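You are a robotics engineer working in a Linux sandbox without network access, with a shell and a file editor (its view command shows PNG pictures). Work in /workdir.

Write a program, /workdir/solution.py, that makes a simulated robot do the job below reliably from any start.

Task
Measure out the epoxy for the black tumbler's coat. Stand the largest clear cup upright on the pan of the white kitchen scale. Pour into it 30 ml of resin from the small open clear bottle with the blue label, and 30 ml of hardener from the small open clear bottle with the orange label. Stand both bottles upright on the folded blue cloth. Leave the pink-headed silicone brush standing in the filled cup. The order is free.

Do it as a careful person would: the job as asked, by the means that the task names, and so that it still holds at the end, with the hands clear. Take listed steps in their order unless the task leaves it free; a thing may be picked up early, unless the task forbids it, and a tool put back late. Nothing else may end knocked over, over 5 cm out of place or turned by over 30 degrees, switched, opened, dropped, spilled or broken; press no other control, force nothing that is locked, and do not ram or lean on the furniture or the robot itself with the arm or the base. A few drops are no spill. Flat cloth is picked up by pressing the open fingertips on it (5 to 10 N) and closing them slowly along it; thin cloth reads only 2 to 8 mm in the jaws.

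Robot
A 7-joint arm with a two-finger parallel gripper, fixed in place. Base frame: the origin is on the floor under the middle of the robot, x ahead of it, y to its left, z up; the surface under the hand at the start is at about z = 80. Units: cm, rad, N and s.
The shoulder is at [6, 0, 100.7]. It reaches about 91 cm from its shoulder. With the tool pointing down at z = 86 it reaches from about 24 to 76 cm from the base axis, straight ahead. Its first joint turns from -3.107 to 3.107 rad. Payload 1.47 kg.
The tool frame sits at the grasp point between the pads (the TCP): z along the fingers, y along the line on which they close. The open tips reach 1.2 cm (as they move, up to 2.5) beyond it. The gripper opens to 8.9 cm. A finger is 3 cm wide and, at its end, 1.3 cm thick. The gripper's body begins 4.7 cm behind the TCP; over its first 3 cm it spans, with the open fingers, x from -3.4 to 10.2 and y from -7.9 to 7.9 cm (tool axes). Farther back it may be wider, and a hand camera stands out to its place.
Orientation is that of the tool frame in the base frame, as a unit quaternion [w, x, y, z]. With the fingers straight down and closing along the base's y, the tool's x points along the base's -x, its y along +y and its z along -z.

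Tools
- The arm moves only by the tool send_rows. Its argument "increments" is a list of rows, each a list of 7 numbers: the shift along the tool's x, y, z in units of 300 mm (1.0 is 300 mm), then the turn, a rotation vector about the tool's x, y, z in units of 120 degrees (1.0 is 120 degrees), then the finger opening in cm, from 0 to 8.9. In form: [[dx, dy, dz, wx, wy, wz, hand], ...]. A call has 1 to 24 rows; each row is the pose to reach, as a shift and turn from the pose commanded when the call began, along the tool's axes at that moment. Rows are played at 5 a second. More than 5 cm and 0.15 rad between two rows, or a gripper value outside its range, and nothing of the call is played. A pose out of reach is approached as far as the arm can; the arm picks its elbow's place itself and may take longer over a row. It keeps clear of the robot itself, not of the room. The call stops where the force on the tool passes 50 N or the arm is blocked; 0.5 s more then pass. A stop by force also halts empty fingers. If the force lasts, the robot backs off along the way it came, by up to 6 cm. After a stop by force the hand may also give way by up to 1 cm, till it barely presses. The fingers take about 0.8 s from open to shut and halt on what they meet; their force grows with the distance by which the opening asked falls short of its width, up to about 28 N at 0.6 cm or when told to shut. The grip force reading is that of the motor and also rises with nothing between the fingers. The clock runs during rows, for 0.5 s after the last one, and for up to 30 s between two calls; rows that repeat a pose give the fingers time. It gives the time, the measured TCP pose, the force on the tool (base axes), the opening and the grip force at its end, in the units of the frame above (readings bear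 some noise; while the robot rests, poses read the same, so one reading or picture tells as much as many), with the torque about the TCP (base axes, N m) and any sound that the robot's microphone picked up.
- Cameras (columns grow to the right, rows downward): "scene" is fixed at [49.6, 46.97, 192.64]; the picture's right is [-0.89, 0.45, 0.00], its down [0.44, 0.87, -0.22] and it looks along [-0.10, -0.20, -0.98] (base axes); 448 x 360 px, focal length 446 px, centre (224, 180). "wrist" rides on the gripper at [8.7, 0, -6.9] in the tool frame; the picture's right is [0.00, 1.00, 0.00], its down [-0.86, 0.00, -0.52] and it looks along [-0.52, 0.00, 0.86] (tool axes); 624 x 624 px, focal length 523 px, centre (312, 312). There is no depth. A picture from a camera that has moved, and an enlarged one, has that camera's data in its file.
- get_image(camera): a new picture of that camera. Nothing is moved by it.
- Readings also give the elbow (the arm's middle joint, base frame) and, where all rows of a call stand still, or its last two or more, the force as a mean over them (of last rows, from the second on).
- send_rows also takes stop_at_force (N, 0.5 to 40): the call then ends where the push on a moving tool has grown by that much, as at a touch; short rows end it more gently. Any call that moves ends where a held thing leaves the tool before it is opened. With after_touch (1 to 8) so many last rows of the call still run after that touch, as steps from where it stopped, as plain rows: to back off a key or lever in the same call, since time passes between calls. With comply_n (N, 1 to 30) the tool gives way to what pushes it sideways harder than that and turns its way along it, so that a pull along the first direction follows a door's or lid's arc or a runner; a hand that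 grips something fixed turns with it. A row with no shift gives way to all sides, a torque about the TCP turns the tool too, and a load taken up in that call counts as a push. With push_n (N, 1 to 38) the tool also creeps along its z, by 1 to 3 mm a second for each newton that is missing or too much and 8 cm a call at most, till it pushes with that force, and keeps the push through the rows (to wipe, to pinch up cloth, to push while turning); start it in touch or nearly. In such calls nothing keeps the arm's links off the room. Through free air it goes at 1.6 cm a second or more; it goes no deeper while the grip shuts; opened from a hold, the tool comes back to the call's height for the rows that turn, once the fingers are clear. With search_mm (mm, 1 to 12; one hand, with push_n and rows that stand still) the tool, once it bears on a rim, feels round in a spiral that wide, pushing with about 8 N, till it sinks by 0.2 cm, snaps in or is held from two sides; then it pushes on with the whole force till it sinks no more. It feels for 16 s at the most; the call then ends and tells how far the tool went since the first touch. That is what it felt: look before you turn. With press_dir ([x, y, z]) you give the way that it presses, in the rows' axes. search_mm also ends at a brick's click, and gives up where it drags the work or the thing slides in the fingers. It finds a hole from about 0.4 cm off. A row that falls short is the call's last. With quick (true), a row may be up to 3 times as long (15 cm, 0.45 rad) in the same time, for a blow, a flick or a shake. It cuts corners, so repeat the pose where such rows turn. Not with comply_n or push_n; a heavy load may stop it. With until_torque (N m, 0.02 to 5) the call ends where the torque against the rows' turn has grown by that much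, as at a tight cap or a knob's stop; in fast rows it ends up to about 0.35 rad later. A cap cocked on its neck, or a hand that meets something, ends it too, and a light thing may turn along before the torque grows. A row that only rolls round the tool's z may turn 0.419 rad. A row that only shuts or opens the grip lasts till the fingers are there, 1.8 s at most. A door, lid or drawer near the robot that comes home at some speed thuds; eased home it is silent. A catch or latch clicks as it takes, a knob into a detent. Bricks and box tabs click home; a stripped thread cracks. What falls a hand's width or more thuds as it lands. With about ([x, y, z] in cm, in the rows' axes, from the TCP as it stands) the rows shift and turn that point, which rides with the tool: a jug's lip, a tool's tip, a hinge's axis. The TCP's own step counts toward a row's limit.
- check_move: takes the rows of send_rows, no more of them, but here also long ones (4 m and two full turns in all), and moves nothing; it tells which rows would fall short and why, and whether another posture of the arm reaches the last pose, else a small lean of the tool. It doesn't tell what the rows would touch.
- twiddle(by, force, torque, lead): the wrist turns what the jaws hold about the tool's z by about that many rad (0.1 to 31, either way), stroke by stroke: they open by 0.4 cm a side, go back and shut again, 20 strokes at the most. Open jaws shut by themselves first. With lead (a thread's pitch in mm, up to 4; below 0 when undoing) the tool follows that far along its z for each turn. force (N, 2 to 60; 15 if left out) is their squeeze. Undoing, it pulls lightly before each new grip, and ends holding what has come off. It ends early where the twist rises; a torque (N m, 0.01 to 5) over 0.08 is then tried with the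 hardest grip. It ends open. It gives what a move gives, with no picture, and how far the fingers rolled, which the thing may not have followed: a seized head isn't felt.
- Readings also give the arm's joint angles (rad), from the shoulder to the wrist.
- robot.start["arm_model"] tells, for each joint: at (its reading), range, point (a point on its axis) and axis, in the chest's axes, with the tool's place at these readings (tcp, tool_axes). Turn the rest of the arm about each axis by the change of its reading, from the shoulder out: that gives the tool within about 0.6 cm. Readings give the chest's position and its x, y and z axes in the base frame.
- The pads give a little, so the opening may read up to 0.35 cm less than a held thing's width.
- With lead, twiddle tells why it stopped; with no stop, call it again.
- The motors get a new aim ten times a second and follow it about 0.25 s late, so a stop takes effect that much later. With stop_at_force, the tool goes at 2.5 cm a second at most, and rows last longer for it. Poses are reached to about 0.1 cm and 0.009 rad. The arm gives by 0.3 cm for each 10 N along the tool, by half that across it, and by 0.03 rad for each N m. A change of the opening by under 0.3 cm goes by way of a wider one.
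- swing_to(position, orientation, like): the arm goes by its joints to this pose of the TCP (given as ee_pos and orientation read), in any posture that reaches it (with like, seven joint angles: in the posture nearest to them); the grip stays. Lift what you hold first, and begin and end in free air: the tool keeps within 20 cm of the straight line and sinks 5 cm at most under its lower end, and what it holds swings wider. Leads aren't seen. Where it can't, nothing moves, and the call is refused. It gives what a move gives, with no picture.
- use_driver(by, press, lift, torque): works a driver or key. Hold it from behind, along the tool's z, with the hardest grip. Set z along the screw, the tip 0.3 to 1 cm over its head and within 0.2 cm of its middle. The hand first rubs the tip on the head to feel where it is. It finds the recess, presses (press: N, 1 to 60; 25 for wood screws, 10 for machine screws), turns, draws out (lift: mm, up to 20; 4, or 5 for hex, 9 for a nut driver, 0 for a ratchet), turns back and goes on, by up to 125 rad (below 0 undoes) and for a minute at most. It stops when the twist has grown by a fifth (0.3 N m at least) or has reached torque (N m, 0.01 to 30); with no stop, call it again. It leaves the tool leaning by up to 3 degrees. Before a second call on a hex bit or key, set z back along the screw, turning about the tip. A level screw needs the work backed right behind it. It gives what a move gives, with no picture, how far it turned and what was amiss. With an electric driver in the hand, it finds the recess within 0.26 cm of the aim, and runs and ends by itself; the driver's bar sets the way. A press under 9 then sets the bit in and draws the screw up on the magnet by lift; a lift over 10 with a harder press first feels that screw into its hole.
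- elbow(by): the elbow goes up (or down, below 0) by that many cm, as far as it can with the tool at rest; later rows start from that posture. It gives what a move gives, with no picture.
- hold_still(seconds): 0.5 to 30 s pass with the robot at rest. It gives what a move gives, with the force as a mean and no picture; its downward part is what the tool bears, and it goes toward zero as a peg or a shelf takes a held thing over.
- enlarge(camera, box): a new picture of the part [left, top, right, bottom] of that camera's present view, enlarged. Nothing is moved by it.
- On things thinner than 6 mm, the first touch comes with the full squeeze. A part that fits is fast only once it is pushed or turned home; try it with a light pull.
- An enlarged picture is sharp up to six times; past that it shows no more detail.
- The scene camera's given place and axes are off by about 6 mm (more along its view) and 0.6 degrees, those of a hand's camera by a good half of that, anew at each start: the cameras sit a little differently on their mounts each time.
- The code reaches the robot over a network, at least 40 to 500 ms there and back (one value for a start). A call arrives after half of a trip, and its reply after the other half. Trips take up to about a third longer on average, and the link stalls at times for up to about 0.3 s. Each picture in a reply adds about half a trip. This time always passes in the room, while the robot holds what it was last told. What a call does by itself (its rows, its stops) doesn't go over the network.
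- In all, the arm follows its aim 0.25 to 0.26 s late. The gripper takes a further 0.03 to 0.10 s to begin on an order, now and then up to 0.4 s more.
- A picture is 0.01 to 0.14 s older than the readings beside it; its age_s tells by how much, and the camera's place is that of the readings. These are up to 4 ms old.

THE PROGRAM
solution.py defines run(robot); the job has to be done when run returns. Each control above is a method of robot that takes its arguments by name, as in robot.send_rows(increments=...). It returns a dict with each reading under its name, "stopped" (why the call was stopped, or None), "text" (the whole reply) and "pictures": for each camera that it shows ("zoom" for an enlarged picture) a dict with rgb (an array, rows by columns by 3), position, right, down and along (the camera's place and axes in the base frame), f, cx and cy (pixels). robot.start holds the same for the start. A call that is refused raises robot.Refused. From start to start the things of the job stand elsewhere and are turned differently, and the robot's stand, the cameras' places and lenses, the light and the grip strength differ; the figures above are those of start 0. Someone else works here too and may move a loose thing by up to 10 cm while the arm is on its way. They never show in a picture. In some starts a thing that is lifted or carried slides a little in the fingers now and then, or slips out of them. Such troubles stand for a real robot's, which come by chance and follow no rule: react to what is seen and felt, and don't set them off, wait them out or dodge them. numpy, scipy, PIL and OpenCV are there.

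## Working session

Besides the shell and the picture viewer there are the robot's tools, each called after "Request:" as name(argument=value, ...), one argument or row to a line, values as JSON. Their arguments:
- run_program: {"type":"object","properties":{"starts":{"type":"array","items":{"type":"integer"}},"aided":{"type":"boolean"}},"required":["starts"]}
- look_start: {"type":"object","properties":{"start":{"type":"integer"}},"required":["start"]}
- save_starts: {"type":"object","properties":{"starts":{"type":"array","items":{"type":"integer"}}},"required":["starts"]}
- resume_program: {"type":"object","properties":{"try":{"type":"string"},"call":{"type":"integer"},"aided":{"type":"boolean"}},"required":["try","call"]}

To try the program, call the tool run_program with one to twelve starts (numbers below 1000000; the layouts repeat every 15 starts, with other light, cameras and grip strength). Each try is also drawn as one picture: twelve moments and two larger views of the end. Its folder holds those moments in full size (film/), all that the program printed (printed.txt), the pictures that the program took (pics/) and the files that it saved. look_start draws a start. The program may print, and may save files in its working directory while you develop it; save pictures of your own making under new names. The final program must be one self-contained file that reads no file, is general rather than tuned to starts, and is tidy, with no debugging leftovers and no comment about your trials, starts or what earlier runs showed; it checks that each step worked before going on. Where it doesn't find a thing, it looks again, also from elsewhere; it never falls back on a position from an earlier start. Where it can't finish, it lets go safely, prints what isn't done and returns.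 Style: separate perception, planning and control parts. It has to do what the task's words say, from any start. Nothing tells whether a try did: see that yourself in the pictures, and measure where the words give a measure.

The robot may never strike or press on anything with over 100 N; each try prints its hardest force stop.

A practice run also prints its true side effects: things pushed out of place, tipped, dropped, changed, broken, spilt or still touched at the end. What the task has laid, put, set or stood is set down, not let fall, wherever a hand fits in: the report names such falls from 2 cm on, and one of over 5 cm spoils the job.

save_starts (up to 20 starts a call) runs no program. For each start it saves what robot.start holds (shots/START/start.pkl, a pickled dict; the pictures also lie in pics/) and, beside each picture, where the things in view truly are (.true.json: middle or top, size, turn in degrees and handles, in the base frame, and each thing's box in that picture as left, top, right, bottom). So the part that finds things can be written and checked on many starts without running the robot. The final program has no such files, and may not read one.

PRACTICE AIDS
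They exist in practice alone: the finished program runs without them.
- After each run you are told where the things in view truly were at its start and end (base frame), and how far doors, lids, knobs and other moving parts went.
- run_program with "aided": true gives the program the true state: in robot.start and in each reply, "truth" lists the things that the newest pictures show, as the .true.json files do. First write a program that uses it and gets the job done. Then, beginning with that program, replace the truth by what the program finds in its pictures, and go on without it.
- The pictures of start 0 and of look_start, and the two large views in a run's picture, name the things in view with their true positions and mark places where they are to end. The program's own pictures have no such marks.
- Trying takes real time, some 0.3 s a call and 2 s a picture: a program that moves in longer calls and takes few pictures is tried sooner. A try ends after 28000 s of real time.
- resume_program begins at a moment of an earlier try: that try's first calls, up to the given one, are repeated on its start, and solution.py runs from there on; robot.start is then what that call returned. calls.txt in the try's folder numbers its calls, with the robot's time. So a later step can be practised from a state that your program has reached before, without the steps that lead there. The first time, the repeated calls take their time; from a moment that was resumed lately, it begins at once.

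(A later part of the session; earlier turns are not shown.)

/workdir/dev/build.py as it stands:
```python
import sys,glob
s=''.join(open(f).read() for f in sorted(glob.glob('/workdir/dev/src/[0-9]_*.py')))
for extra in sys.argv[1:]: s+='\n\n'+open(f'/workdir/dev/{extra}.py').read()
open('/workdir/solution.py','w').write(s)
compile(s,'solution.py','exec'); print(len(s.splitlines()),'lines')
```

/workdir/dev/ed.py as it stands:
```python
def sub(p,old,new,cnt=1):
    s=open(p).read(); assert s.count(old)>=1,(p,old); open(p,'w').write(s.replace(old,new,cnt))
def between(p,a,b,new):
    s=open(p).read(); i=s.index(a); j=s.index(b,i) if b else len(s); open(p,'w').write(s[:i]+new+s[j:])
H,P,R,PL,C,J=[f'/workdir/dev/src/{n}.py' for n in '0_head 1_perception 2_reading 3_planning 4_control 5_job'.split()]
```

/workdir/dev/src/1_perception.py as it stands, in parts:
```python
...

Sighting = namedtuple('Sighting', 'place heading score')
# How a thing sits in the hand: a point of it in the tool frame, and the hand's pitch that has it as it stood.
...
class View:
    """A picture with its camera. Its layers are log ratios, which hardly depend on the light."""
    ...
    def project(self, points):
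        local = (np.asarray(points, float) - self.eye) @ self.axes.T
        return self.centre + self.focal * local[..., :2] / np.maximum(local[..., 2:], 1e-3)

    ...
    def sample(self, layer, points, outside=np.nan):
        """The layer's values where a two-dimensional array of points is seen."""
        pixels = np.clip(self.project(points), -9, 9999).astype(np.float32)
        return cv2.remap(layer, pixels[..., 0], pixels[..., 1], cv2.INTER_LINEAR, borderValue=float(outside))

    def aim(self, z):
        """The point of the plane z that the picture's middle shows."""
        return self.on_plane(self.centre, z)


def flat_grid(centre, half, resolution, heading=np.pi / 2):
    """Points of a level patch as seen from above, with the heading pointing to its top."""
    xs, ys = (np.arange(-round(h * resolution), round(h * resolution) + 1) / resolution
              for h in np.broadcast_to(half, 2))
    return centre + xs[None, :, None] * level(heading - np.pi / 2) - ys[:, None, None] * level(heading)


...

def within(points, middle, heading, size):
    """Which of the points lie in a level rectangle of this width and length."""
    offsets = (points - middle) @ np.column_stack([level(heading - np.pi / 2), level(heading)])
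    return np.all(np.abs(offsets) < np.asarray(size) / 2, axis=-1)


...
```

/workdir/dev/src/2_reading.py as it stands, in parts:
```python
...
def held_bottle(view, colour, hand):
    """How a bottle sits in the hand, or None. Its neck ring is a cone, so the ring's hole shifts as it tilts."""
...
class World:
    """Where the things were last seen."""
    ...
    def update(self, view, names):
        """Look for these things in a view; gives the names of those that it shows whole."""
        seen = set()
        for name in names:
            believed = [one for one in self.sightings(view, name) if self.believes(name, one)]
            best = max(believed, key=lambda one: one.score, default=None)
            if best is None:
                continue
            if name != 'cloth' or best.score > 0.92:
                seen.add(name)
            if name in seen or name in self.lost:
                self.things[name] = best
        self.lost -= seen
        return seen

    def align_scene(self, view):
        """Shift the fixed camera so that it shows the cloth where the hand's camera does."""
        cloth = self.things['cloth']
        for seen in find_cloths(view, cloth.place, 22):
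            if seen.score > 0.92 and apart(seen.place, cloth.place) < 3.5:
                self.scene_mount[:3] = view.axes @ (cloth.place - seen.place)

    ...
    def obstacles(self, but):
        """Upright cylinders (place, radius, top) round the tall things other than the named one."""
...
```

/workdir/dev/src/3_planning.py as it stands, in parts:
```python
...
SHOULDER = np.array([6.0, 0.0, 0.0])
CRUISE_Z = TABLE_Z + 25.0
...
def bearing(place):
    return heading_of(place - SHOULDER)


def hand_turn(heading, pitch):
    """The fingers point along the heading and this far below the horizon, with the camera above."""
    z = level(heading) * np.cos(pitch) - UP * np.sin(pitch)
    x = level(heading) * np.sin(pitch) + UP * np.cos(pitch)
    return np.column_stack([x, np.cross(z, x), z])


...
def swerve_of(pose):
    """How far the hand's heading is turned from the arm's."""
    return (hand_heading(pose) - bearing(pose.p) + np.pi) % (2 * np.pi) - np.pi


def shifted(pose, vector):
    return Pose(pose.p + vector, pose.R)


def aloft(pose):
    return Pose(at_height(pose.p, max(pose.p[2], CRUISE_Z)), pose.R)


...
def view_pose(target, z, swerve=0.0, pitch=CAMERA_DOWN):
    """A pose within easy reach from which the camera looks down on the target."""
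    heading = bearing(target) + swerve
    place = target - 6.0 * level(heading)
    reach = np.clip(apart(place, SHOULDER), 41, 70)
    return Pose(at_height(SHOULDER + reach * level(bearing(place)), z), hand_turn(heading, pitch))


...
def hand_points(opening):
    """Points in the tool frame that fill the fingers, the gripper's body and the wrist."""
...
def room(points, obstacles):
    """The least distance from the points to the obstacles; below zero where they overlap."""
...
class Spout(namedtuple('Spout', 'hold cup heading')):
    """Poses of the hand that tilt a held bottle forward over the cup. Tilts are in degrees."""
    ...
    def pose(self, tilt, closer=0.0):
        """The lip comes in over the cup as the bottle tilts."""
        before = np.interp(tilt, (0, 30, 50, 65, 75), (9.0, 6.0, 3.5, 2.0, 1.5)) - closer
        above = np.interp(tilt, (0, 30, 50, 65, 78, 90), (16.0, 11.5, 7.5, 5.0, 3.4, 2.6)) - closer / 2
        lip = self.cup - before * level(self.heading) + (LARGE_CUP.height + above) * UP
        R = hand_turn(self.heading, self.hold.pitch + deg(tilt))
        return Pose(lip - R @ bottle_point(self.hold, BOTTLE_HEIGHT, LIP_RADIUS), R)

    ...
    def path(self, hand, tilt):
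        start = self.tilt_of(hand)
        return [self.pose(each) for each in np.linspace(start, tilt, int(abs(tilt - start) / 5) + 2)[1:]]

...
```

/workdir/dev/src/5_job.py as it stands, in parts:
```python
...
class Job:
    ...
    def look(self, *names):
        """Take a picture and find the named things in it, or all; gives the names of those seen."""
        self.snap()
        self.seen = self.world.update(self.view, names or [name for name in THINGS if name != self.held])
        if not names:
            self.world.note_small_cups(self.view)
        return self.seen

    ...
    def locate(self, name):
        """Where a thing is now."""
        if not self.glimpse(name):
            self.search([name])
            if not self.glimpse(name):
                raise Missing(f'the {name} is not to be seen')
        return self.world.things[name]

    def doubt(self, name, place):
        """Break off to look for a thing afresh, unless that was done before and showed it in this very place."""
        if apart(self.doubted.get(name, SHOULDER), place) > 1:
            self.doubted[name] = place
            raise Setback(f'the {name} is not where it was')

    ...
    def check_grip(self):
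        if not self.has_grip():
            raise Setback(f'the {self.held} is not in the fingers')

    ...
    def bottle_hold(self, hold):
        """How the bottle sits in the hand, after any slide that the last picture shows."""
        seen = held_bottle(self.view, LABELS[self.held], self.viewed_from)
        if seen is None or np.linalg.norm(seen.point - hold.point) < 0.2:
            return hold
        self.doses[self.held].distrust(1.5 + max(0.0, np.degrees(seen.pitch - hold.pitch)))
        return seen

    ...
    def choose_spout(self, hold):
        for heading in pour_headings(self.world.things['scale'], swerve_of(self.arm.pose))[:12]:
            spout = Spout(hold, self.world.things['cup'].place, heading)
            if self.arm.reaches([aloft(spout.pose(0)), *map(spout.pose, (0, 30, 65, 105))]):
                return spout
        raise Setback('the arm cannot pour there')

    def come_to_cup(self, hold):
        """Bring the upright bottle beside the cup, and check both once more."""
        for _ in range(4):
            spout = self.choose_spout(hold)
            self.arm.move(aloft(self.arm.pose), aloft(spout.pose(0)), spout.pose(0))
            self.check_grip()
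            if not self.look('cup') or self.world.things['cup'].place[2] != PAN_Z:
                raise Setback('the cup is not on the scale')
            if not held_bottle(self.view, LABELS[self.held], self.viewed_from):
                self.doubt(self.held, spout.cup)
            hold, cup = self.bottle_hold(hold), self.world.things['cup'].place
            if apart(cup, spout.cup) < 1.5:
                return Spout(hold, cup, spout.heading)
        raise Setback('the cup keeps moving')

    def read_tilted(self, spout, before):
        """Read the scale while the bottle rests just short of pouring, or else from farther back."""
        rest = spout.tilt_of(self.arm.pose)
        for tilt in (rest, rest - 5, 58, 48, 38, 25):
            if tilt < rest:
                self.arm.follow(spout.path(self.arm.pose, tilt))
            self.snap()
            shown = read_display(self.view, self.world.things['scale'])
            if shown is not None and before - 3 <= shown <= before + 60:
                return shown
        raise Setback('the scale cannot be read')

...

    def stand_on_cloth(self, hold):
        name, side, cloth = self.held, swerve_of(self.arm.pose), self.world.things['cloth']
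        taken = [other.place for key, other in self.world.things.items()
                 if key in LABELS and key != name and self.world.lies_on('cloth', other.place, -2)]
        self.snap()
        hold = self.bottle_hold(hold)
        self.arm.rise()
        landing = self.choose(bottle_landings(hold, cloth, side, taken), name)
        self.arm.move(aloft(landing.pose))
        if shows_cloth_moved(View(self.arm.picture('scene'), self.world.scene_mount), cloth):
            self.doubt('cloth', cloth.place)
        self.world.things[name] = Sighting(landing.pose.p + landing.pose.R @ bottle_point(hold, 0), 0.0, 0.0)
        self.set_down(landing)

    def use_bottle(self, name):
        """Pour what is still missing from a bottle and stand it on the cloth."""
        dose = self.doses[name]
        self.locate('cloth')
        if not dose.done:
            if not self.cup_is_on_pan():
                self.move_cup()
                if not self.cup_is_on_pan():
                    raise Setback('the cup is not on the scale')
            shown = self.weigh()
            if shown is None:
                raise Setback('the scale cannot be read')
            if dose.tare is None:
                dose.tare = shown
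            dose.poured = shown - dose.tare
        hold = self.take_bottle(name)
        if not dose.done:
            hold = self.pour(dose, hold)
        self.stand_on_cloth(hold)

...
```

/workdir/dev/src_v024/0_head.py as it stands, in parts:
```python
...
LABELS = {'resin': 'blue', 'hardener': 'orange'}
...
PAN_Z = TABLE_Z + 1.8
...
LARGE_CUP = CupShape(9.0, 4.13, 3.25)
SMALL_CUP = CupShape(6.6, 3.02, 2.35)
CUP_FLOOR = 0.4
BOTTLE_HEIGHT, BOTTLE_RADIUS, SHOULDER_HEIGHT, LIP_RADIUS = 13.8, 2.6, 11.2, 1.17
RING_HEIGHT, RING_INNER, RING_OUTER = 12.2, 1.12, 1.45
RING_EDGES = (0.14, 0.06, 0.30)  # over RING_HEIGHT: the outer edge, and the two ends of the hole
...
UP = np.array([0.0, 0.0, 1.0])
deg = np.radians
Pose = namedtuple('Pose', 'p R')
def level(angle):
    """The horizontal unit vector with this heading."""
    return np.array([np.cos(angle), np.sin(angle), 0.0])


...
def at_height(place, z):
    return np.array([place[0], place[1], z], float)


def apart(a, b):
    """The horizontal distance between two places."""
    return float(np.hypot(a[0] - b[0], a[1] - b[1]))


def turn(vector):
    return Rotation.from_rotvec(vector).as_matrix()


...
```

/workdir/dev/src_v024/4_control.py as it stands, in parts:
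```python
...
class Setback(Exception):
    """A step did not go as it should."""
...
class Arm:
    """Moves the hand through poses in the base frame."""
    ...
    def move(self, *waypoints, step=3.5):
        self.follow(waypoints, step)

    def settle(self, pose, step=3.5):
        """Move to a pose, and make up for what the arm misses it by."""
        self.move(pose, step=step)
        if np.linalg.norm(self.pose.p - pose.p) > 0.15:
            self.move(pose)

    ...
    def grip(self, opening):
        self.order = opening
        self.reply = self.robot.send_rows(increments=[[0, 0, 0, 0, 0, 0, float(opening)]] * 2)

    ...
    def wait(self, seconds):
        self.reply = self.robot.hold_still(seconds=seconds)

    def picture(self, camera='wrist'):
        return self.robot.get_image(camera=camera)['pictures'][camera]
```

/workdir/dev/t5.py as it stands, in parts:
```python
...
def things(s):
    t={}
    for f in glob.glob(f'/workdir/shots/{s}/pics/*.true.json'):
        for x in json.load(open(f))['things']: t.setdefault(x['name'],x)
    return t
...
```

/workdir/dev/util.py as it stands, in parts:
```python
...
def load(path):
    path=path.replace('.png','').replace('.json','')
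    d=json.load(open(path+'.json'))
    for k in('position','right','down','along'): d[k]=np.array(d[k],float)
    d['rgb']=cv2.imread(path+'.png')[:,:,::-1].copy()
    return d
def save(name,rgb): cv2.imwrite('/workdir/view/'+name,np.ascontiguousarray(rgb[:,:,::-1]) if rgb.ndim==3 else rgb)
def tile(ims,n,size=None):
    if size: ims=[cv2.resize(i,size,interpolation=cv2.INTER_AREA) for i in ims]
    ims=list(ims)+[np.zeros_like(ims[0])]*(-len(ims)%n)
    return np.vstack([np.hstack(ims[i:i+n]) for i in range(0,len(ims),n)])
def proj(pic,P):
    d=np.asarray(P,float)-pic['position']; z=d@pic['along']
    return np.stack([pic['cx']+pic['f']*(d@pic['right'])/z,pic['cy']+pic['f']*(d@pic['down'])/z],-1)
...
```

```bash
cd /workdir; python3 - <<'E'
import sys; sys.path.insert(0,'dev')
from ed import *
sub(R,"if name != 'cloth' or best.score > 0.92:","if name != 'cloth' or best.score > 0.8:")
sub(R,"if seen.score > 0.92 and apart","if seen.score > 0.88 and apart")
sub(J,"""    def stand_on_cloth(self, hold):
        name, side, cloth = self.held, swerve_of(self.arm.pose), self.world.things['cloth']
""","""    def stand_on_cloth(self, hold, cloth):
        name, side = self.held, swerve_of(self.arm.pose)
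""")
sub(J,"""        dose = self.doses[name]
        self.locate('cloth')
""","""        dose, cloth = self.doses[name], self.locate('cloth')
""")
sub(J,"        self.stand_on_cloth(hold)","        self.stand_on_cloth(hold, cloth)")
between(J,"    def come_to_cup(","    def read_tilted(",'''    def sees_cup_from(self, spout):
        """Look at the cup past the held bottle, if need be with the bottle tilted out of the way."""
        for tilt in (0, 20):
            self.arm.move(spout.pose(tilt))
            self.check_grip()
            if self.look('cup'):
                return self.world.things['cup'].place[2] == PAN_Z
        return False

    def come_to_cup(self, hold):
        """Bring the bottle beside the cup, and check both once more."""
        for _ in range(4):
            spout = self.choose_spout(hold)
            self.arm.move(aloft(self.arm.pose), aloft(spout.pose(0)))
            if not self.sees_cup_from(spout):
                raise Setback('the cup is not on the scale')
            if not held_bottle(self.view, LABELS[self.held], self.viewed_from):
                self.doubt(self.held, spout.cup)
            hold, cup = self.bottle_hold(hold), self.world.things['cup'].place
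            if apart(cup, spout.cup) < 1.5:
                return Spout(hold, cup, spout.heading)
        raise Setback('the cup keeps moving')

''')
E
cat > /tmp/t4.py <<'E'
import sys,glob,json,re; sys.path.insert(0,'/workdir/dev')
from util import *
exec(''.join(open(f).read() for f in sorted(glob.glob('/workdir/dev/src/[0-9]_*.py'))))
CP=deg(float(sys.argv[1])); H=float(sys.argv[2])
for s in range(15):
    t=json.load(open(glob.glob(f'/workdir/shots/{s}/pics/*scene.true.json')[0])); t=t.get('things',t) if isinstance(t,dict) else t
    g=lambda n:[at_height(x.get('centre',x.get('top')),80) for x in t if x['name']==n]
    w=World()
    if not g('large mixing cup'): print(s,'no cup'); continue
    for k,n in (('cup','large mixing cup'),('resin','fast resin bottle'),('hardener','fast hardener bottle')): w.things[k]=Sighting(g(n)[0],0,1)
    w.small_cups=g('mixing cup'); pan=at_height(g('kitchen scale pan')[0],81.8); ob=w.obstacles('cup')
    for nm,place in (('grasp',w.things['cup'].place),('land',pan)):
        o=[]
        for sw in range(-90,91,15):
            h=bearing(place)+deg(sw); R=hand_turn(h,CP); p=place-0.7*level(h)+H*UP
            pts=hand_points(8.9)@R.T+p
            o.append(f'{min(9,room(np.vstack([pts-9*R[:,2]*k for k in (0,.33,.67,1)]),ob)):4.0f}')
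        print(f'{s:2d} {nm:5s} r={apart(place,SHOULDER):.0f}',''.join(o), f'dpan={apart(place,pan):.0f}')
E
python3 /tmp/t4.py 22 5.8
```

```text
 0 grasp r=65   -2  -2  -2  -2  -1  -0   2   2   2   3   4   6   7 dpan=24
 0 land  r=57    4   1  -2  -2  -0   3   7   7   6   4   2  -0  -2 dpan=0
 1 grasp r=66    5   4   2   0  -2  -2  -2  -2  -2  -1   2   3   5 dpan=29
 1 land  r=52    1  -1  -2  -2  -2  -0   3   6   6   2  -2  -2  -2 dpan=0
 2 grasp r=55   -2  -2  -2  -2  -2  -2  -2  -2   0   1   1   1   3 dpan=26
 2 land  r=52   -2  -2   1   4   7   7   5   3   0  -2  -2  -2  -2 dpan=0
 3 grasp r=55   -2  -2   2   5   4   4   3   2   0  -2  -2  -2  -2 dpan=18
 3 land  r=57   -2  -2  -0   2   4   5   6   6   7   2  -2  -1  -2 dpan=0
 4 grasp r=76    9   4  -0  -2  -2  -1   3   8   9   9   9   9   9 dpan=41
 4 land  r=57   -2  -2  -2  -1   2   5   7   7   5   2  -1  -2  -2 dpan=0
 5 grasp r=68    9   5   1  -2  -2  -2   2   6   9   9   9   9   9 dpan=46
 5 land  r=47   -2  -2  -2  -1   2   5   7   9   8   4  -0  -2  -2 dpan=0
 6 grasp r=57    8   9   1   2   1   7   6   6   6   4   3   1  -2 dpan=22
 6 land  r=47    2  -1  -2  -2   0   4   8   9   9   9   9   6  -1 dpan=0
 7 grasp r=58    9   6   2   3   3   7   6   6   5   4   2  -1  -2 dpan=22
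 7 land  r=52    1  -2  -2  -2   2   6   9   9   9   9   8   0  -1 dpan=0
 8 grasp r=72    9   9   6  -1  -2  -2  -2   3   9   9   9   9   9 dpan=37
 8 land  r=57   -2  -0   3   5   6   8   5   1  -1  -2  -2  -1   1 dpan=0
 9 grasp r=70   -2  -2  -2  -2  -2  -2  -2  -2  -1   1   2   1   2 dpan=25
 9 land  r=57   -2  -2  -2  -2  -1   2   3   5   4   2   0  -2  -2 dpan=0
10 grasp r=62    7  -1  -0  -1   2  -1  -2  -2  -2  -2  -2   1   3 dpan=25
10 land  r=52   -2  -2  -1   1   3   5   6   6   5  -1  -2  -2  -2 dpan=0
11 grasp r=66    7   6  -1   0  -1   2  -1  -2  -2  -2  -2  -2   0 dpan=17
11 land  r=57    3  -1  -2  -2   0   4   8   9   6   2  -2  -2  -2 dpan=0
12 grasp r=48    4  -2  -2  -2   4   4   3   1  -1  -2  -2  -2  -2 dpan=17
12 land  r=47   -2  -2  -2  -2   0   4   6   8   6  -1  -2  -2  -1 dpan=0
13 grasp r=57   -1  -2  -2   0   8   7   4  -0  -2  -2  -3   1   5 dpan=16
13 land  r=47   -2  -1   3   6   8   9   9   9   5  -1  -2  -2  -1 dpan=0
14 grasp r=61    5   1   1   0  -1  -2  -2  -2  -2  -2  -0   2   3 dpan=26
14 land  r=52   -2  -2  -2  -2   1   4   5   7   3  -1  -2  -2  -0 dpan=0
```

```bash
cd /workdir; cat > dev/exp2.py <<'E'
def cupstate(r):
    t=r.get('truth') or []
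    t=t.get('things',t) if isinstance(t,dict) else t
    return [(x['centre'],x.get('yaw'),x.get('tilt')) for x in t if x['name']=='large mixing cup']
def run(robot):
    arm=Arm(robot)
    def say(s): print(s,arm.reply['time_s'],arm.reply['ee_pos'][2],arm.reply['opening'],arm.reply['grip_force'],cupstate(arm.reply),arm.reply['stopped'] and arm.reply['stopped'][:40],arm.reply.get('sound'))
    arm.order=4.0; arm.wait(0.5); arm.picture()
    try:
        arm.grip(0.75); say('grip'); arm.picture()
        arm.move(shifted(arm.pose,2*UP),step=1.0); say('2cm')
        arm.move(aloft(arm.pose),step=2.5); say('aloft')
    except Setback: say('setback')
    arm.wait(2); say('after'); arm.picture()
E
python3 dev/build.py exp2
```

```text
1386 lines
```

Request:
resume_program(
  try="024_start65",
  call=43,
  aided=true,
)

```text
start 65: the program ran to its end; ended at 93 s after 8 calls; force stops 0; side effects: big cup tipped; picture: runs/025_start65/film.png
truly, at the start (base frame, cm): large mixing cup middle [73.8, -5.3, 84.5], turned 6.0 degrees; kitchen scale pan top [43.0, 28.9, 81.8], turned -45.0 degrees; fast resin bottle middle [27.3, 39.3, 86.9], turned -116.0 degrees; folded cleaning cloth middle [14.0, 50.8, 81.0], turned 45.0 degrees; fast hardener bottle middle [55.2, 8.4, 86.9], turned 54.0 degrees; silicone brush middle [60.6, -4.4, 80.5], turned -45.0 degrees; big cup top [73.8, -5.3, 80.4], turned 6.0 degrees
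truly, at the end (base frame, cm): large mixing cup middle [71.4, -13.0, 83.8], turned -16.0 degrees; kitchen scale pan top [43.0, 28.9, 81.8], turned -45.0 degrees; fast resin bottle middle [27.3, 39.3, 86.9], turned -116.0 degrees; folded cleaning cloth middle [14.0, 50.8, 81.0], turned 45.0 degrees; fast hardener bottle middle [55.2, 8.4, 86.9], turned 54.0 degrees; silicone brush middle [60.6, -4.4, 80.5], turned -45.0 degrees; big cup top [72.7, -9.1, 83.4], turned -16.0 degrees; ink bottle cap middle [89.2, 4.9, 87.3], turned -41.0 degrees; ink bottle cap middle [92.8, 0.7, 87.3], turned -26.0 degrees; ink bottle cap middle [96.8, -3.3, 87.3], turned -25.0 degrees; white ink bottle middle [89.2, 4.9, 84.3], turned -41.0 degrees; teal ink bottle middle [92.8, 0.7, 84.3], turned -26.0 degrees; blue ink bottle middle [96.8, -3.3, 84.3], turned -25.0 degrees; ink bottle cap middle [101.3, -7.4, 87.3], turned -44.0 degrees; ink bottle cap middle [96.9, 8.8, 87.3], turned -44.0 degrees; ink bottle cap middle [100.7, 4.7, 87.3], turned -24.0 degrees
truly, parts that move: turner switch turns from -12 (shut) to 12 (open) degrees: -12 at the start, -12 to -12 on the way, -12 at the end; drive socket turns from 0 (shut) to 360 (open) degrees: 0 at the start, 0 to 0 on the way, 0 at the end; kitchen scale tare button slides from 0 (shut) to 2 (open) mm: -0 at the start, -0 to -0 on the way, -0 at the end
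grip 85.9 104.97 0.8 0.0 [([71.4, -13.0, 83.8], -16.0, 85)] None None
2cm 87.8 107.01 0.8 0.1 [([71.4, -13.0, 83.8], -16.0, 85)] None None
aloft 89.0 106.99 0.8 0.1 [([71.4, -13.0, 83.8], -16.0, 85)] None None
after 91.9 106.99 0.8 0.1 [([71.4, -13.0, 83.8], -16.0, 85)] None None
```

```bash
cd /workdir; sed -n 28,48p runs/024_start65/calls.txt | tr '\n' ';'; ls runs/025_start65/pics; python3 - <<'E'
import sys,glob,json; sys.path.insert(0,'/workdir/dev')
from util import *
fs=sorted(glob.glob('/workdir/runs/024_start65/pics/*wrist.png'))
ims=[]
for f in fs:
    d=load(f); uv=proj(d,[74.1,-15.3,83.8])
    if (uv>60).all() and (uv<560).all() and int(f[-13:-10])>55: ims.append(d['rgb']); print(f[-13:],uv.round())
save('a.png',tile(ims[:6],3))
E
```

```text
28 66.0 s get_image;29 71.9 s send_rows;30 72.3 s get_image;31 77.5 s swing_to;32 78.0 s get_image;33 80.9 s check_move;34 83.2 s send_rows;35 83.6 s get_image;36 86.2 s send_rows;37 86.5 s get_image;38 88.6 s send_rows;39 89.1 s get_image;40 91.2 s send_rows;41 93.9 s send_rows;42 95.2 s send_rows;43 97.9 s send_rows;44 99.3 s hold_still;45 101.1 s send_rows;46 102.8 s send_rows;47 106.9 s send_rows;48 108.9 s send_rows;059_wrist.json
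059_wrist.png
061_wrist.json
061_wrist.png
066_wrist.json
066_wrist.png
056_wrist.png [502. 349.]
073_wrist.png [475. 260.]
075_wrist.png [428. 274.]
079_wrist.png [435. 364.]
083_wrist.png [419. 171.]
093_wrist.png [502. 208.]
096_wrist.png [114. 213.]
113_wrist.png [348. 367.]
125_wrist.png [477. 264.]
127_wrist.png [430. 277.]
131_wrist.png [437. 364.]
134_wrist.png [420. 171.]
141_wrist.png [470. 260.]
143_wrist.png [428. 274.]
147_wrist.png [437. 366.]
150_wrist.png [418. 170.]
159_wrist.png [501. 209.]
162_wrist.png [115. 213.]
178_wrist.png [349. 365.]
189_wrist.png [473. 262.]
191_wrist.png [429. 276.]
194_wrist.png [436. 366.]
198_wrist.png [420. 170.]
```

View /workdir/view/a.png

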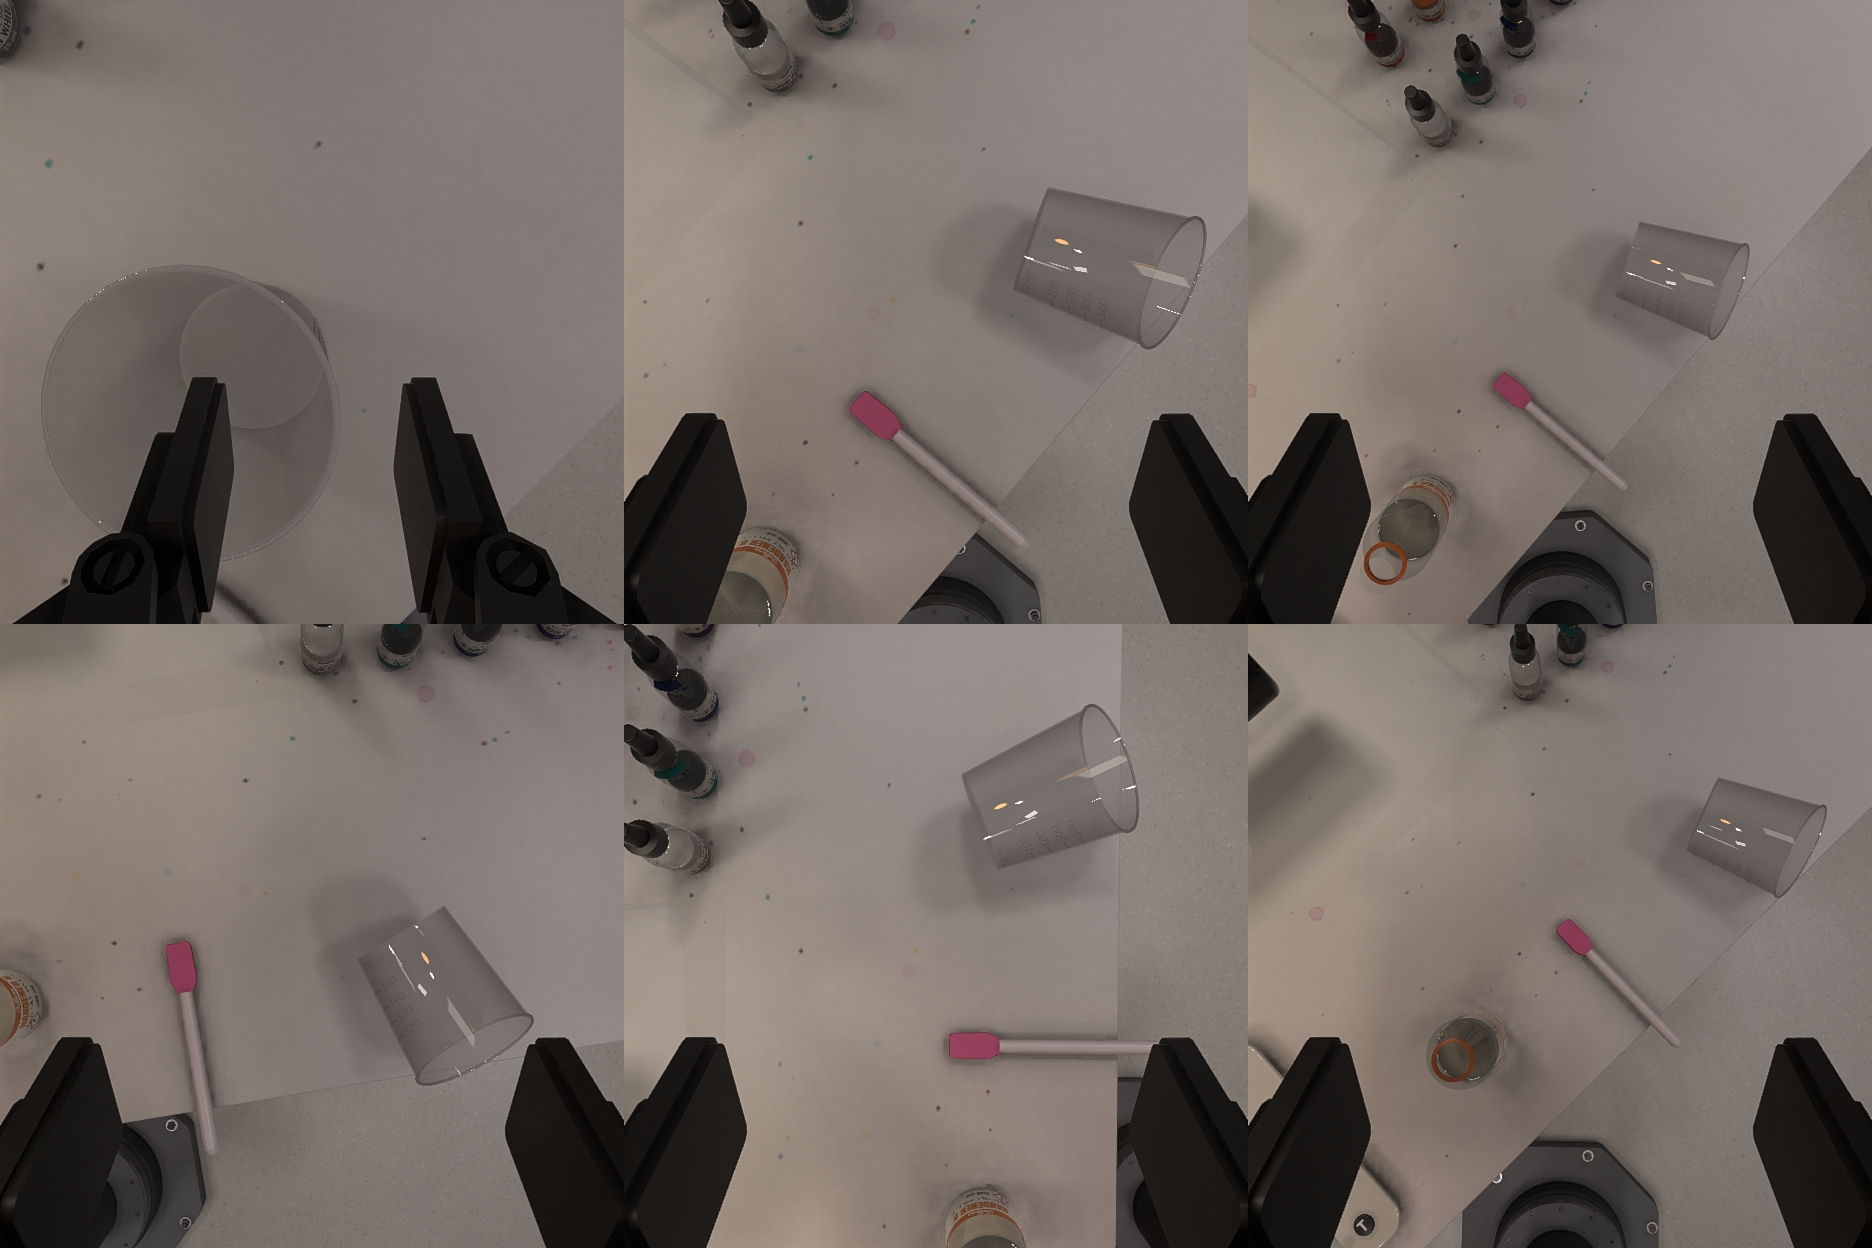

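Request:
resume_program(
  try="024_start65",
  call=40,
  aided=true,
)

```text
start 65: the program ran to its end; ended at 89 s after 8 calls; force stops 0; side effects: big cup tipped; picture: runs/026_start65/film.png
truly, at the start (base frame, cm): large mixing cup middle [73.8, -5.3, 84.5], turned 6.0 degrees; kitchen scale pan top [43.0, 28.9, 81.8], turned -45.0 degrees; fast resin bottle middle [27.3, 39.3, 86.9], turned -116.0 degrees; folded cleaning cloth middle [14.0, 50.8, 81.0], turned 45.0 degrees; fast hardener bottle middle [55.2, 8.4, 86.9], turned 54.0 degrees; silicone brush middle [60.6, -4.4, 80.5], turned -45.0 degrees; big cup top [73.8, -5.3, 80.4], turned 6.0 degrees
truly, at the end (base frame, cm): large mixing cup middle [69.8, -12.2, 83.8], turned -25.0 degrees; kitchen scale pan top [43.0, 28.9, 81.8], turned -45.0 degrees; fast resin bottle middle [27.3, 39.3, 86.9], turned -116.0 degrees; folded cleaning cloth middle [14.0, 50.8, 81.0], turned 45.0 degrees; fast hardener bottle middle [55.2, 8.4, 86.9], turned 54.0 degrees; silicone brush middle [60.6, -4.4, 80.5], turned -45.0 degrees; big cup top [71.7, -8.7, 83.4], turned -25.0 degrees; ink bottle cap middle [89.2, 4.9, 87.3], turned -41.0 degrees; ink bottle cap middle [92.8, 0.7, 87.3], turned -26.0 degrees; ink bottle cap middle [96.8, -3.3, 87.3], turned -25.0 degrees; white ink bottle middle [89.2, 4.9, 84.3], turned -41.0 degrees; teal ink bottle middle [92.8, 0.7, 84.3], turned -26.0 degrees; blue ink bottle middle [96.8, -3.3, 84.3], turned -25.0 degrees; ink bottle cap middle [101.3, -7.4, 87.3], turned -44.0 degrees; ink bottle cap middle [96.9, 8.8, 87.3], turned -44.0 degrees; ink bottle cap middle [100.7, 4.7, 87.3], turned -24.0 degrees
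truly, parts that move: turner switch turns from -12 (shut) to 12 (open) degrees: -12 at the start, -12 to -12 on the way, -12 at the end; drive socket turns from 0 (shut) to 360 (open) degrees: 0 at the start, 0 to 0 on the way, 0 at the end; kitchen scale tare button slides from 0 (shut) to 2 (open) mm: -0 at the start, -0 to -0 on the way, -0 at the end
grip 81.2 88.45 0.99 14.9 [([73.7, -5.6, 84.6], 6.0, 1)] None None
2cm 83.1 90.42 0.99 15.0 [([73.8, -5.6, 86.5], 6.0, 1)] None None
setback 85.7 104.99 0.79 0.1 [([69.8, -12.2, 83.8], -25.0, 85)] stopped in row 6: the held thing left th None
after 88.5 104.97 0.79 0.1 [([69.8, -12.2, 83.8], -25.0, 85)] None None
```

```bash
cd /workdir; cat > dev/exp2.py <<'E'
def cupstate(r):
    t=r.get('truth') or []
    t=t.get('things',t) if isinstance(t,dict) else t
    return [(x['centre'],x.get('yaw'),x.get('tilt')) for x in t if x['name']=='large mixing cup']
def run(robot):
    arm=Arm(robot)
    def say(s): print(s,arm.reply['time_s'],arm.reply['ee_pos'],arm.reply['opening'],arm.reply['grip_force'],cupstate(arm.reply),arm.reply['stopped'] and arm.reply['stopped'][:40],arm.reply.get('sound'),arm.reply['wrist_force'])
    arm.wait(0.5); arm.picture()
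    cup=np.array([73.8,-5.3,80]); h=bearing(cup)+deg(40); R=hand_turn(h,deg(25)); P=Pose(cup-0.6*level(h)+6.2*UP,R)
    W=shifted(P,-9*R[:,2])
    try:
        arm.move(aloft(W),W); arm.picture(); arm.settle(shifted(P,-5*R[:,2]),1.5); arm.picture(); arm.settle(P,1.5); say('at'); arm.picture()
        arm.grip(0); say('grip'); arm.picture()
        arm.move(shifted(arm.pose,2*UP),step=1.0); say('2cm')
        arm.move(aloft(arm.pose),step=2.5); say('aloft'); arm.picture()
        arm.move(view_pose(np.array([35.6,21.5,81.8]),CRUISE_Z+3,0.0,deg(55))); say('view'); arm.picture()
    except Setback: say('setback')
    arm.wait(2); say('after'); arm.picture()
E
python3 dev/build.py exp2
```

```text
1390 lines
```

Request:
resume_program(
  try="024_start65",
  call=32,
  aided=true,
)

```text
start 65: the program ran to its end; ended at 92 s after 18 calls; force stops 0; side effects: big cup tipped; big cup is still touched; picture: runs/027_start65/film.png
truly, at the start (base frame, cm): large mixing cup middle [73.8, -5.3, 84.5], turned 6.0 degrees; kitchen scale pan top [43.0, 28.9, 81.8], turned -45.0 degrees; fast resin bottle middle [27.3, 39.3, 86.9], turned -116.0 degrees; folded cleaning cloth middle [14.0, 50.8, 81.0], turned 45.0 degrees; fast hardener bottle middle [55.2, 8.4, 86.9], turned 54.0 degrees; silicone brush middle [60.6, -4.4, 80.5], turned -45.0 degrees; big cup top [73.8, -5.3, 80.4], turned 6.0 degrees
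truly, at the end (base frame, cm): large mixing cup middle [44.4, 27.9, 107.3], turned -53.0 degrees; kitchen scale pan top [43.0, 28.9, 81.8], turned -45.0 degrees; fast resin bottle middle [27.3, 39.3, 86.9], turned -116.0 degrees; folded cleaning cloth middle [14.0, 50.8, 81.0], turned 45.0 degrees; fast hardener bottle middle [55.2, 8.4, 86.9], turned 54.0 degrees; silicone brush middle [60.6, -4.4, 80.5], turned -45.0 degrees; big cup top [41.1, 25.4, 107.2], turned -53.0 degrees; kitchen scale tare button middle [39.5, 17.6, 81.9], slid to -0.0 (shut 0.0, open 0.2); kitchen scale middle [41.7, 27.6, 80.9], turned -45.0 degrees; turner switch middle [56.2, 56.8, 94.1], turned to -12.0 degrees (shut -12.0, open 12.0); mixing cup middle [38.5, 55.5, 83.3], turned -48.0 degrees; drive socket middle [59.9, 53.3, 89.6], turned to 0.0 degrees (shut 0.0, open 360.0); turner arm middle [71.0, 42.1, 89.6], turned 135.0 degrees; cup turner middle [64.7, 48.3, 86.9], turned -45.0 degrees
truly, parts that move: turner switch turns from -12 (shut) to 12 (open) degrees: -12 at the start, -12 to -12 on the way, -12 at the end; drive socket turns from 0 (shut) to 360 (open) degrees: 0 at the start, 0 to 0 on the way, 0 at the end; kitchen scale tare button slides from 0 (shut) to 2 (open) mm: -0 at the start, -0 to -0 on the way, -0 at the end
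at 76.8 [73.31, -5.64, 86.19] 8.85 0.1 [([73.8, -5.3, 84.5], 6.0, 0)] None None [0.9, 0.0, 0.0]
grip 79.1 [73.31, -5.69, 86.26] 7.52 26.5 [([73.9, -5.3, 84.5], 6.0, 0)] None None [-0.3, -0.6, 2.9]
2cm 81.1 [73.43, -5.75, 88.1] 7.52 25.8 [([74.0, -5.3, 86.3], 6.0, 0)] None None [0.2, 0.4, -0.7]
aloft 83.9 [73.29, -5.67, 105.03] 6.29 25.0 [([78.2, -2.2, 107.6], -19.0, 60)] None None [-0.1, -0.3, -0.1]
view 88.0 [39.13, 24.02, 108.0] 6.29 25.1 [([44.4, 27.8, 107.3], -53.0, 89)] None None [-0.2, 0.0, 0.1]
after 91.5 [39.16, 24.04, 108.03] 6.29 24.8 [([44.4, 27.9, 107.3], -53.0, 89)] None None [0.7, 0.4, -0.4]
```

```bash
cd /workdir; for d in runs/0*_start*; do [ -f $d/printed.txt ] && s=$(grep -h Setback $d/printed.txt | cut -c10-50 | sort | uniq -c | tr '\n' ';' | tr -s ' ') && [ -n "$s" ] && echo "$(basename $d): $s"; done; grep -h -B3 "left the tool" runs/01*_start*/log.txt runs/02[01]*/log.txt | grep -E "TRUE|left" | cut -c1-120
```

```text
011_start0:  1 Setback('the arm fell short of its aim'); 1 >.Setback: the arm fell short of its aim; 1 the arm fell short of its aim;
012_start16:  1 nothing bears the cup;
012_start18:  1 the brush is not in the fingers;
012_start20:  1 the brush has been moved;
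012_start22:  12 the cloth is not to be seen;
013_start30:  3 the cloth is not to be seen;
013_start40:  1 stopped in row 7: the held thing left the; 1 the scale cannot be read;
019_start40:  1 stopped in row 7: the held thing left the;
019_start48:  1 stopped in row 7: the held thing left the; 1 the brush is not in the fingers; 5 the brush is not to be seen; 7 the hardener is not to be seen;
019_start50:  1 the brush has been moved; 7 the hardener is not to be seen;
019_start52:  6 the scale cannot be read;
021_start52:  1 the brush is not where it was;
024_start60:  1 the cup is not on the scale;
024_start65:  1 stopped in row 6: the held thing left the; 2 the cup is not to be seen;
024_start67:  1 stopped in row 7: the held thing left the;
024_start68:  1 stopped in row 7: the held thing left the; 5 the arm finds no way with the hardener; 1 the cloth is not where it was;
  #139 send_ n=7 t=237.8 p=[53.66, 11.33, 102.99] o=0.01 F=[-0.6, -0.8, 0.1] q=[ 1.46 -1.09 -1.34  2.44 -0.33  0.43 -0.9
    TRUE silicone brush [60.7  2.6 80.6] -> [60.5  2.5 82.5] -44.0 90
    TRUE silicone brush [60.5  2.5 82.5] -> [59.7  1.5 80.6] -43.0 90
  #193 send_ n=8 t=322.0 p=[58.08, -0.16, 98.65] o=0.0 F=[-0.7, 0.2, 1.2] q=[-0.25 -0.05  0.1   2.17  0.66  0.78 -1.37] 
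    TRUE fast resin bottle [39.1 52.3 86.9] -> [39.  52.4 88.8] 12.0 0
    TRUE fast resin bottle [39.  52.4 88.8] -> [39.1 53.6 86.9] 40.0 0
  #83 send_ n=7 t=137.0 p=[38.84, 52.46, 104.99] o=0.0 F=[0.1, 0.0, -0.3] q=[ 0.87  0.21  0.43  1.87 -1.31  1.03  1.86] 
```

```bash
cd /workdir; for r in 013_start40 019_start40 019_start48 021_start40 021_start48; do echo "== $r"; grep -E "^> (take|lift) |left the tool" runs/$r/log.txt | cut -c1-90 | tr '\n' '|' | sed 's/  */ /g' | cut -c1-700; echo; done; n=$(grep -n "> move_brush" runs/019_start48/log.txt | head -1 | cut -d: -f1); sed -n "$n,\$p" runs/019_start48/log.txt | grep -E "TRUE|take|lift|hold|Setback|make_safe" | head -30 | cut -c1-150
```

```text
== 013_start40
> take cup|> take resin|> take hardener| #139 send_ n=7 t=237.8 p=[53.66, 11.33, 102.99] o=0.01 F=[-0.6, -0.8, 0.1] q=[ 1.46 -1.0|> take hardener|> take hardener|> take brush|

== 019_start40
> take cup|> take resin|> take hardener|> take brush| #193 send_ n=8 t=322.0 p=[58.08, -0.16, 98.65] o=0.0 F=[-0.7, 0.2, 1.2] q=[-0.25 -0.05 |> take brush|

== 019_start48
> take cup|> take resin| #83 send_ n=7 t=137.0 p=[38.84, 52.46, 104.99] o=0.0 F=[0.1, 0.0, -0.3] q=[ 0.87 0.21 |> take resin|> take hardener|> take brush|

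== 021_start40
> take cup|> take resin|> take hardener|> take brush|

== 021_start48
> take cup|> take resin|> take hardener|> take brush|

> take brush
> brush_hold
< brush_hold Hold(point=array([8.53, 0.  , 8.39]), pitch=1.0122909661567112)
> lift
    TRUE silicone brush [64.2  6.2 80.6] -> [64.3  6.2 82.5] -44.0 90
    TRUE silicone brush [64.3  6.2 82.5] -> [58.2 -0.3 83.8] -39.0 75
> make_safe
    TRUE silicone brush [58.2 -0.3 83.8] -> [56.4  1.9  0.6] -140.0 90
  #520 hold_ n=0 t=1095.4 p=[61.46, 3.24, 104.91] o=0.01 F=[0.1, -0.1, -0.4] q=[ 0.14 -0.01 -0.22  1.97  0.55  0.88 -1.16]  
    TRUE silicone brush [56.4  1.9  0.6] -> [52.9 -0.8  0.6] -146.0 90
> make_safe
> make_safe
> make_safe
> make_safe
> make_safe
> make_safe
> make_safe
> make_safe
> make_safe
> make_safe
```

```bash
cd /workdir; mkdir -p dev/data/lying; for r in 025 026 027; do cp -r runs/${r}_start65/pics dev/data/lying/$r; done; python3 - <<'E'
import json,glob
t=json.load(open(glob.glob('/workdir/shots/0/pics/*scene.true.json')[0])); t=t.get('things',t) if isinstance(t,dict) else t
print([x for x in t if 'cup' in x['name'] and ('large' in x['name'] or 'big' in x['name'])])
import sys; sys.path.insert(0,'dev')
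from ed import *
sub(P,"Sighting = namedtuple('Sighting', 'place heading score')","Sighting = namedtuple('Sighting', 'place heading score lying', defaults=[False])")
sub(H,"CUP_FLOOR = 0.4\n","CUP_FLOOR = 0.4\nLYING_TILT, LYING_AXIS = np.radians(85), 3.8  # a large cup on its side: the tilt and mean height of its axis\n")
sub(P,"def within(points,",'''def cup_frame(cup):
    """The middle of the large cup's foot, and the turn that took it from upright to how it is."""
    if not cup.lying:
        return Pose(cup.place, np.eye(3))
    R = turn(level(cup.heading + np.pi / 2) * LYING_TILT)
    return Pose(cup.place + LYING_AXIS * UP - R[:, 2] * LARGE_CUP.height / 2, R)


def lying_score(view, edges, places, heading):
    """For each place, how well the picture's edges run along the rim, foot and sides of a cup lying there."""
    foot, R = cup_frame(Sighting(places[:, None], heading, 0.0, True))
    side = np.cross(R[:, 2], foot - view.eye)
    side /= np.linalg.norm(side, axis=2, keepdims=True)

    def outline(share, angle):
        radius = LARGE_CUP.floor + 0.05 + share * (LARGE_CUP.rim - LARGE_CUP.floor)
        return (foot + share * LARGE_CUP.height * R[:, 2]
                + radius * (np.cos(angle) * side + np.sin(angle) * np.cross(side, R[:, 2])))

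    marks = [(share, angle, 0, 0.02) for share, count in ((1, 18), (0, 10))
             for angle in (np.arange(count) + 0.5) * 2 * np.pi / count]
    marks += [(share, angle, 0.02, 0) for share in np.linspace(0.08, 0.92, 8) for angle in (0, np.pi)]
    share, angle, along, around = np.array(marks).T[..., None]
    points = outline(share, angle)
    stroke = view.project(outline(share + along, angle + around)) - view.project(points)
    double = 2 * np.arctan2(stroke[..., 1], stroke[..., 0])
    return -np.mean(view.sample(edges[0], points, 0) * np.cos(double)
                    + view.sample(edges[1], points, 0) * np.sin(double), axis=1)


def find_lying_cups(view, floor, around, half):
    """The large cup on its side: the place under its middle, and the heading of its mouth."""
    grey = cv2.GaussianBlur(view.grey, (0, 0), 1.2)
    gx, gy = (cv2.Sobel(grey, -1, *order) / 8 for order in ((1, 0), (0, 1)))
    weight = view.lit / (gx * gx + gy * gy + 0.006 ** 2)
    dots_per_cm = view.focal / np.linalg.norm(around - view.eye)
    place, heading = at_height(around, floor), 0.0
    for reach, step, swing, pace in ((min(half, 18), 0.5, 180, 10), (0.8, 0.2, 9, 3), (0.2, 0.05, 2, 1)):
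        edges = [cv2.GaussianBlur(each * weight, (0, 0), max(0.6 * step * dots_per_cm, 1))
                 for each in (gx * gx - gy * gy, 2 * gx * gy)]
        places = flat_grid(place, reach, 1 / step).reshape(-1, 3)
        headings = heading + deg(np.arange(-swing, swing + 1, pace))
        scores = np.array([lying_score(view, edges, places, each) for each in headings])
        row, column = np.unravel_index(scores.argmax(), scores.shape)
        place, heading = places[column], headings[row]
    return [Sighting(place, heading, scores.max(), True)] if scores.max() > 0.0 else []


def within(points,''')
E
cat > /tmp/t5.py <<'E'
import sys,glob,json,re,time; sys.path.insert(0,'/workdir/dev')
from util import *
exec(''.join(open(f).read() for f in sorted(glob.glob('/workdir/dev/src/[0-9]_*.py'))))
d='/workdir/dev/data/024/024_start65'
m=[float(x) for x in re.findall(r'-?\d+\.\d*',[l for l in open(d+'/log.txt') if l.startswith('MOUNT')][0])]
m=np.array(m[:3]+list(deg(m[3:])))
for f in sorted(glob.glob(d+'/pics/*wrist.png'))[8:42]:
    p=load(f); v=View(p,m); a=v.aim(86); t=time.time()
    r=find_lying_cups(v,80,a,min(35.0,0.9*np.linalg.norm(a-v.eye)))[0]
    print(f[-13:-10],proj(p,[74.1,-15.3,83.8]).round(),r.place[:2].round(2),round(np.degrees(r.heading)),round(r.score,2),f'{time.time()-t:.1f}s')
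E
python3 /tmp/t5.py
```

```text
[{'name': 'large mixing cup', 'centre': [67.7, 19.2, 84.5], 'size': [8.4, 8.2, 9.0], 'yaw': -126.0, 'tilt': 0, 'foot_top_z': [80.0, 89.0], 'box': [86, 190, 126, 226]}, {'name': 'big cup', 'top': [67.7, 19.2, 80.4], 'size': [4.7, 4.7], 'yaw': -126.0}]
028 [1128.  214.] [44.96 25.5 ] -45 0.42 8.3s
032 [610. 216.] [56.13 -1.15] -42 0.46 8.0s
036 [739. 918.] [49.14 28.2 ] -53 0.36 8.5s
040 [1248. 1012.] [28.72 66.82] -131 0.29 7.9s
044 [1167.  299.] [41.99 22.44] -45 0.35 8.1s
047 [471. 260.] [65.34 -8.25] 130 0.41 7.8s
051 [441. 315.] [63.95 -9.67] 29 0.23 8.2s
053 [481. 340.] [80.87 -9.96] 162 0.22 7.7s
056 [502. 349.] [72.86 -5.6 ] 159 0.22 4.8s
070 [1155.  304.] [42.02 22.37] -45 0.32 7.4s
073 [475. 260.] [ 74.06 -15.38] -113 0.8 7.5s
075 [428. 274.] [65.   -8.47] 129 0.5 7.4s
079 [435. 364.] [65.54 -8.75] 129 0.44 8.4s
083 [419. 171.] [ 74.1 -15.4] -113 0.73 7.7s
085 [1234. 1213.] [21.62 72.19] -137 0.37 6.9s
088 [1119.  738.] [43.31 36.22] 40 0.43 7.6s
091 [858. 390.] [50.01 29.02] 53 0.44 7.7s
093 [502. 208.] [ 74.13 -15.37] -113 0.8 7.0s
096 [114. 213.] [ 74.03 -15.44] -113 0.76 7.2s
098 [1146. 1676.] [-5.58 47.42] 42 0.37 7.4s
101 [1091. 1092.] [ 7.55 50.01] 134 0.35 7.1s
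103 [1125.  754.] [19.66 50.93] 141 0.33 6.7s
106 [981. 389.] [43.25 35.44] 141 0.41 5.5s
108 [692. 125.] [53.63 18.3 ] 139 0.37 5.6s
111 [308.  29.] [56.07 -2.15] -46 0.53 6.0s
113 [348. 367.] [ 74.09 -15.33] -113 0.71 6.6s
115 [698. 459.] [78.9  24.46] -42 0.39 7.1s
118 [1032.  726.] [50.33 30.66] -46 0.4 6.4s
120 [1337. 1191.] [34.13 60.97] -44 0.36 6.5s
123 [1516. 1862.] [21.6  72.63] -149 0.44 6.9s
125 [477. 264.] [ 74.01 -15.36] -113 0.8 6.8s
127 [430. 277.] [64.99 -8.49] 129 0.49 7.1s
131 [437. 364.] [65.57 -8.54] 132 0.41 6.7s
134 [420. 171.] [ 74.1  -15.45] -113 0.72 7.6s
```

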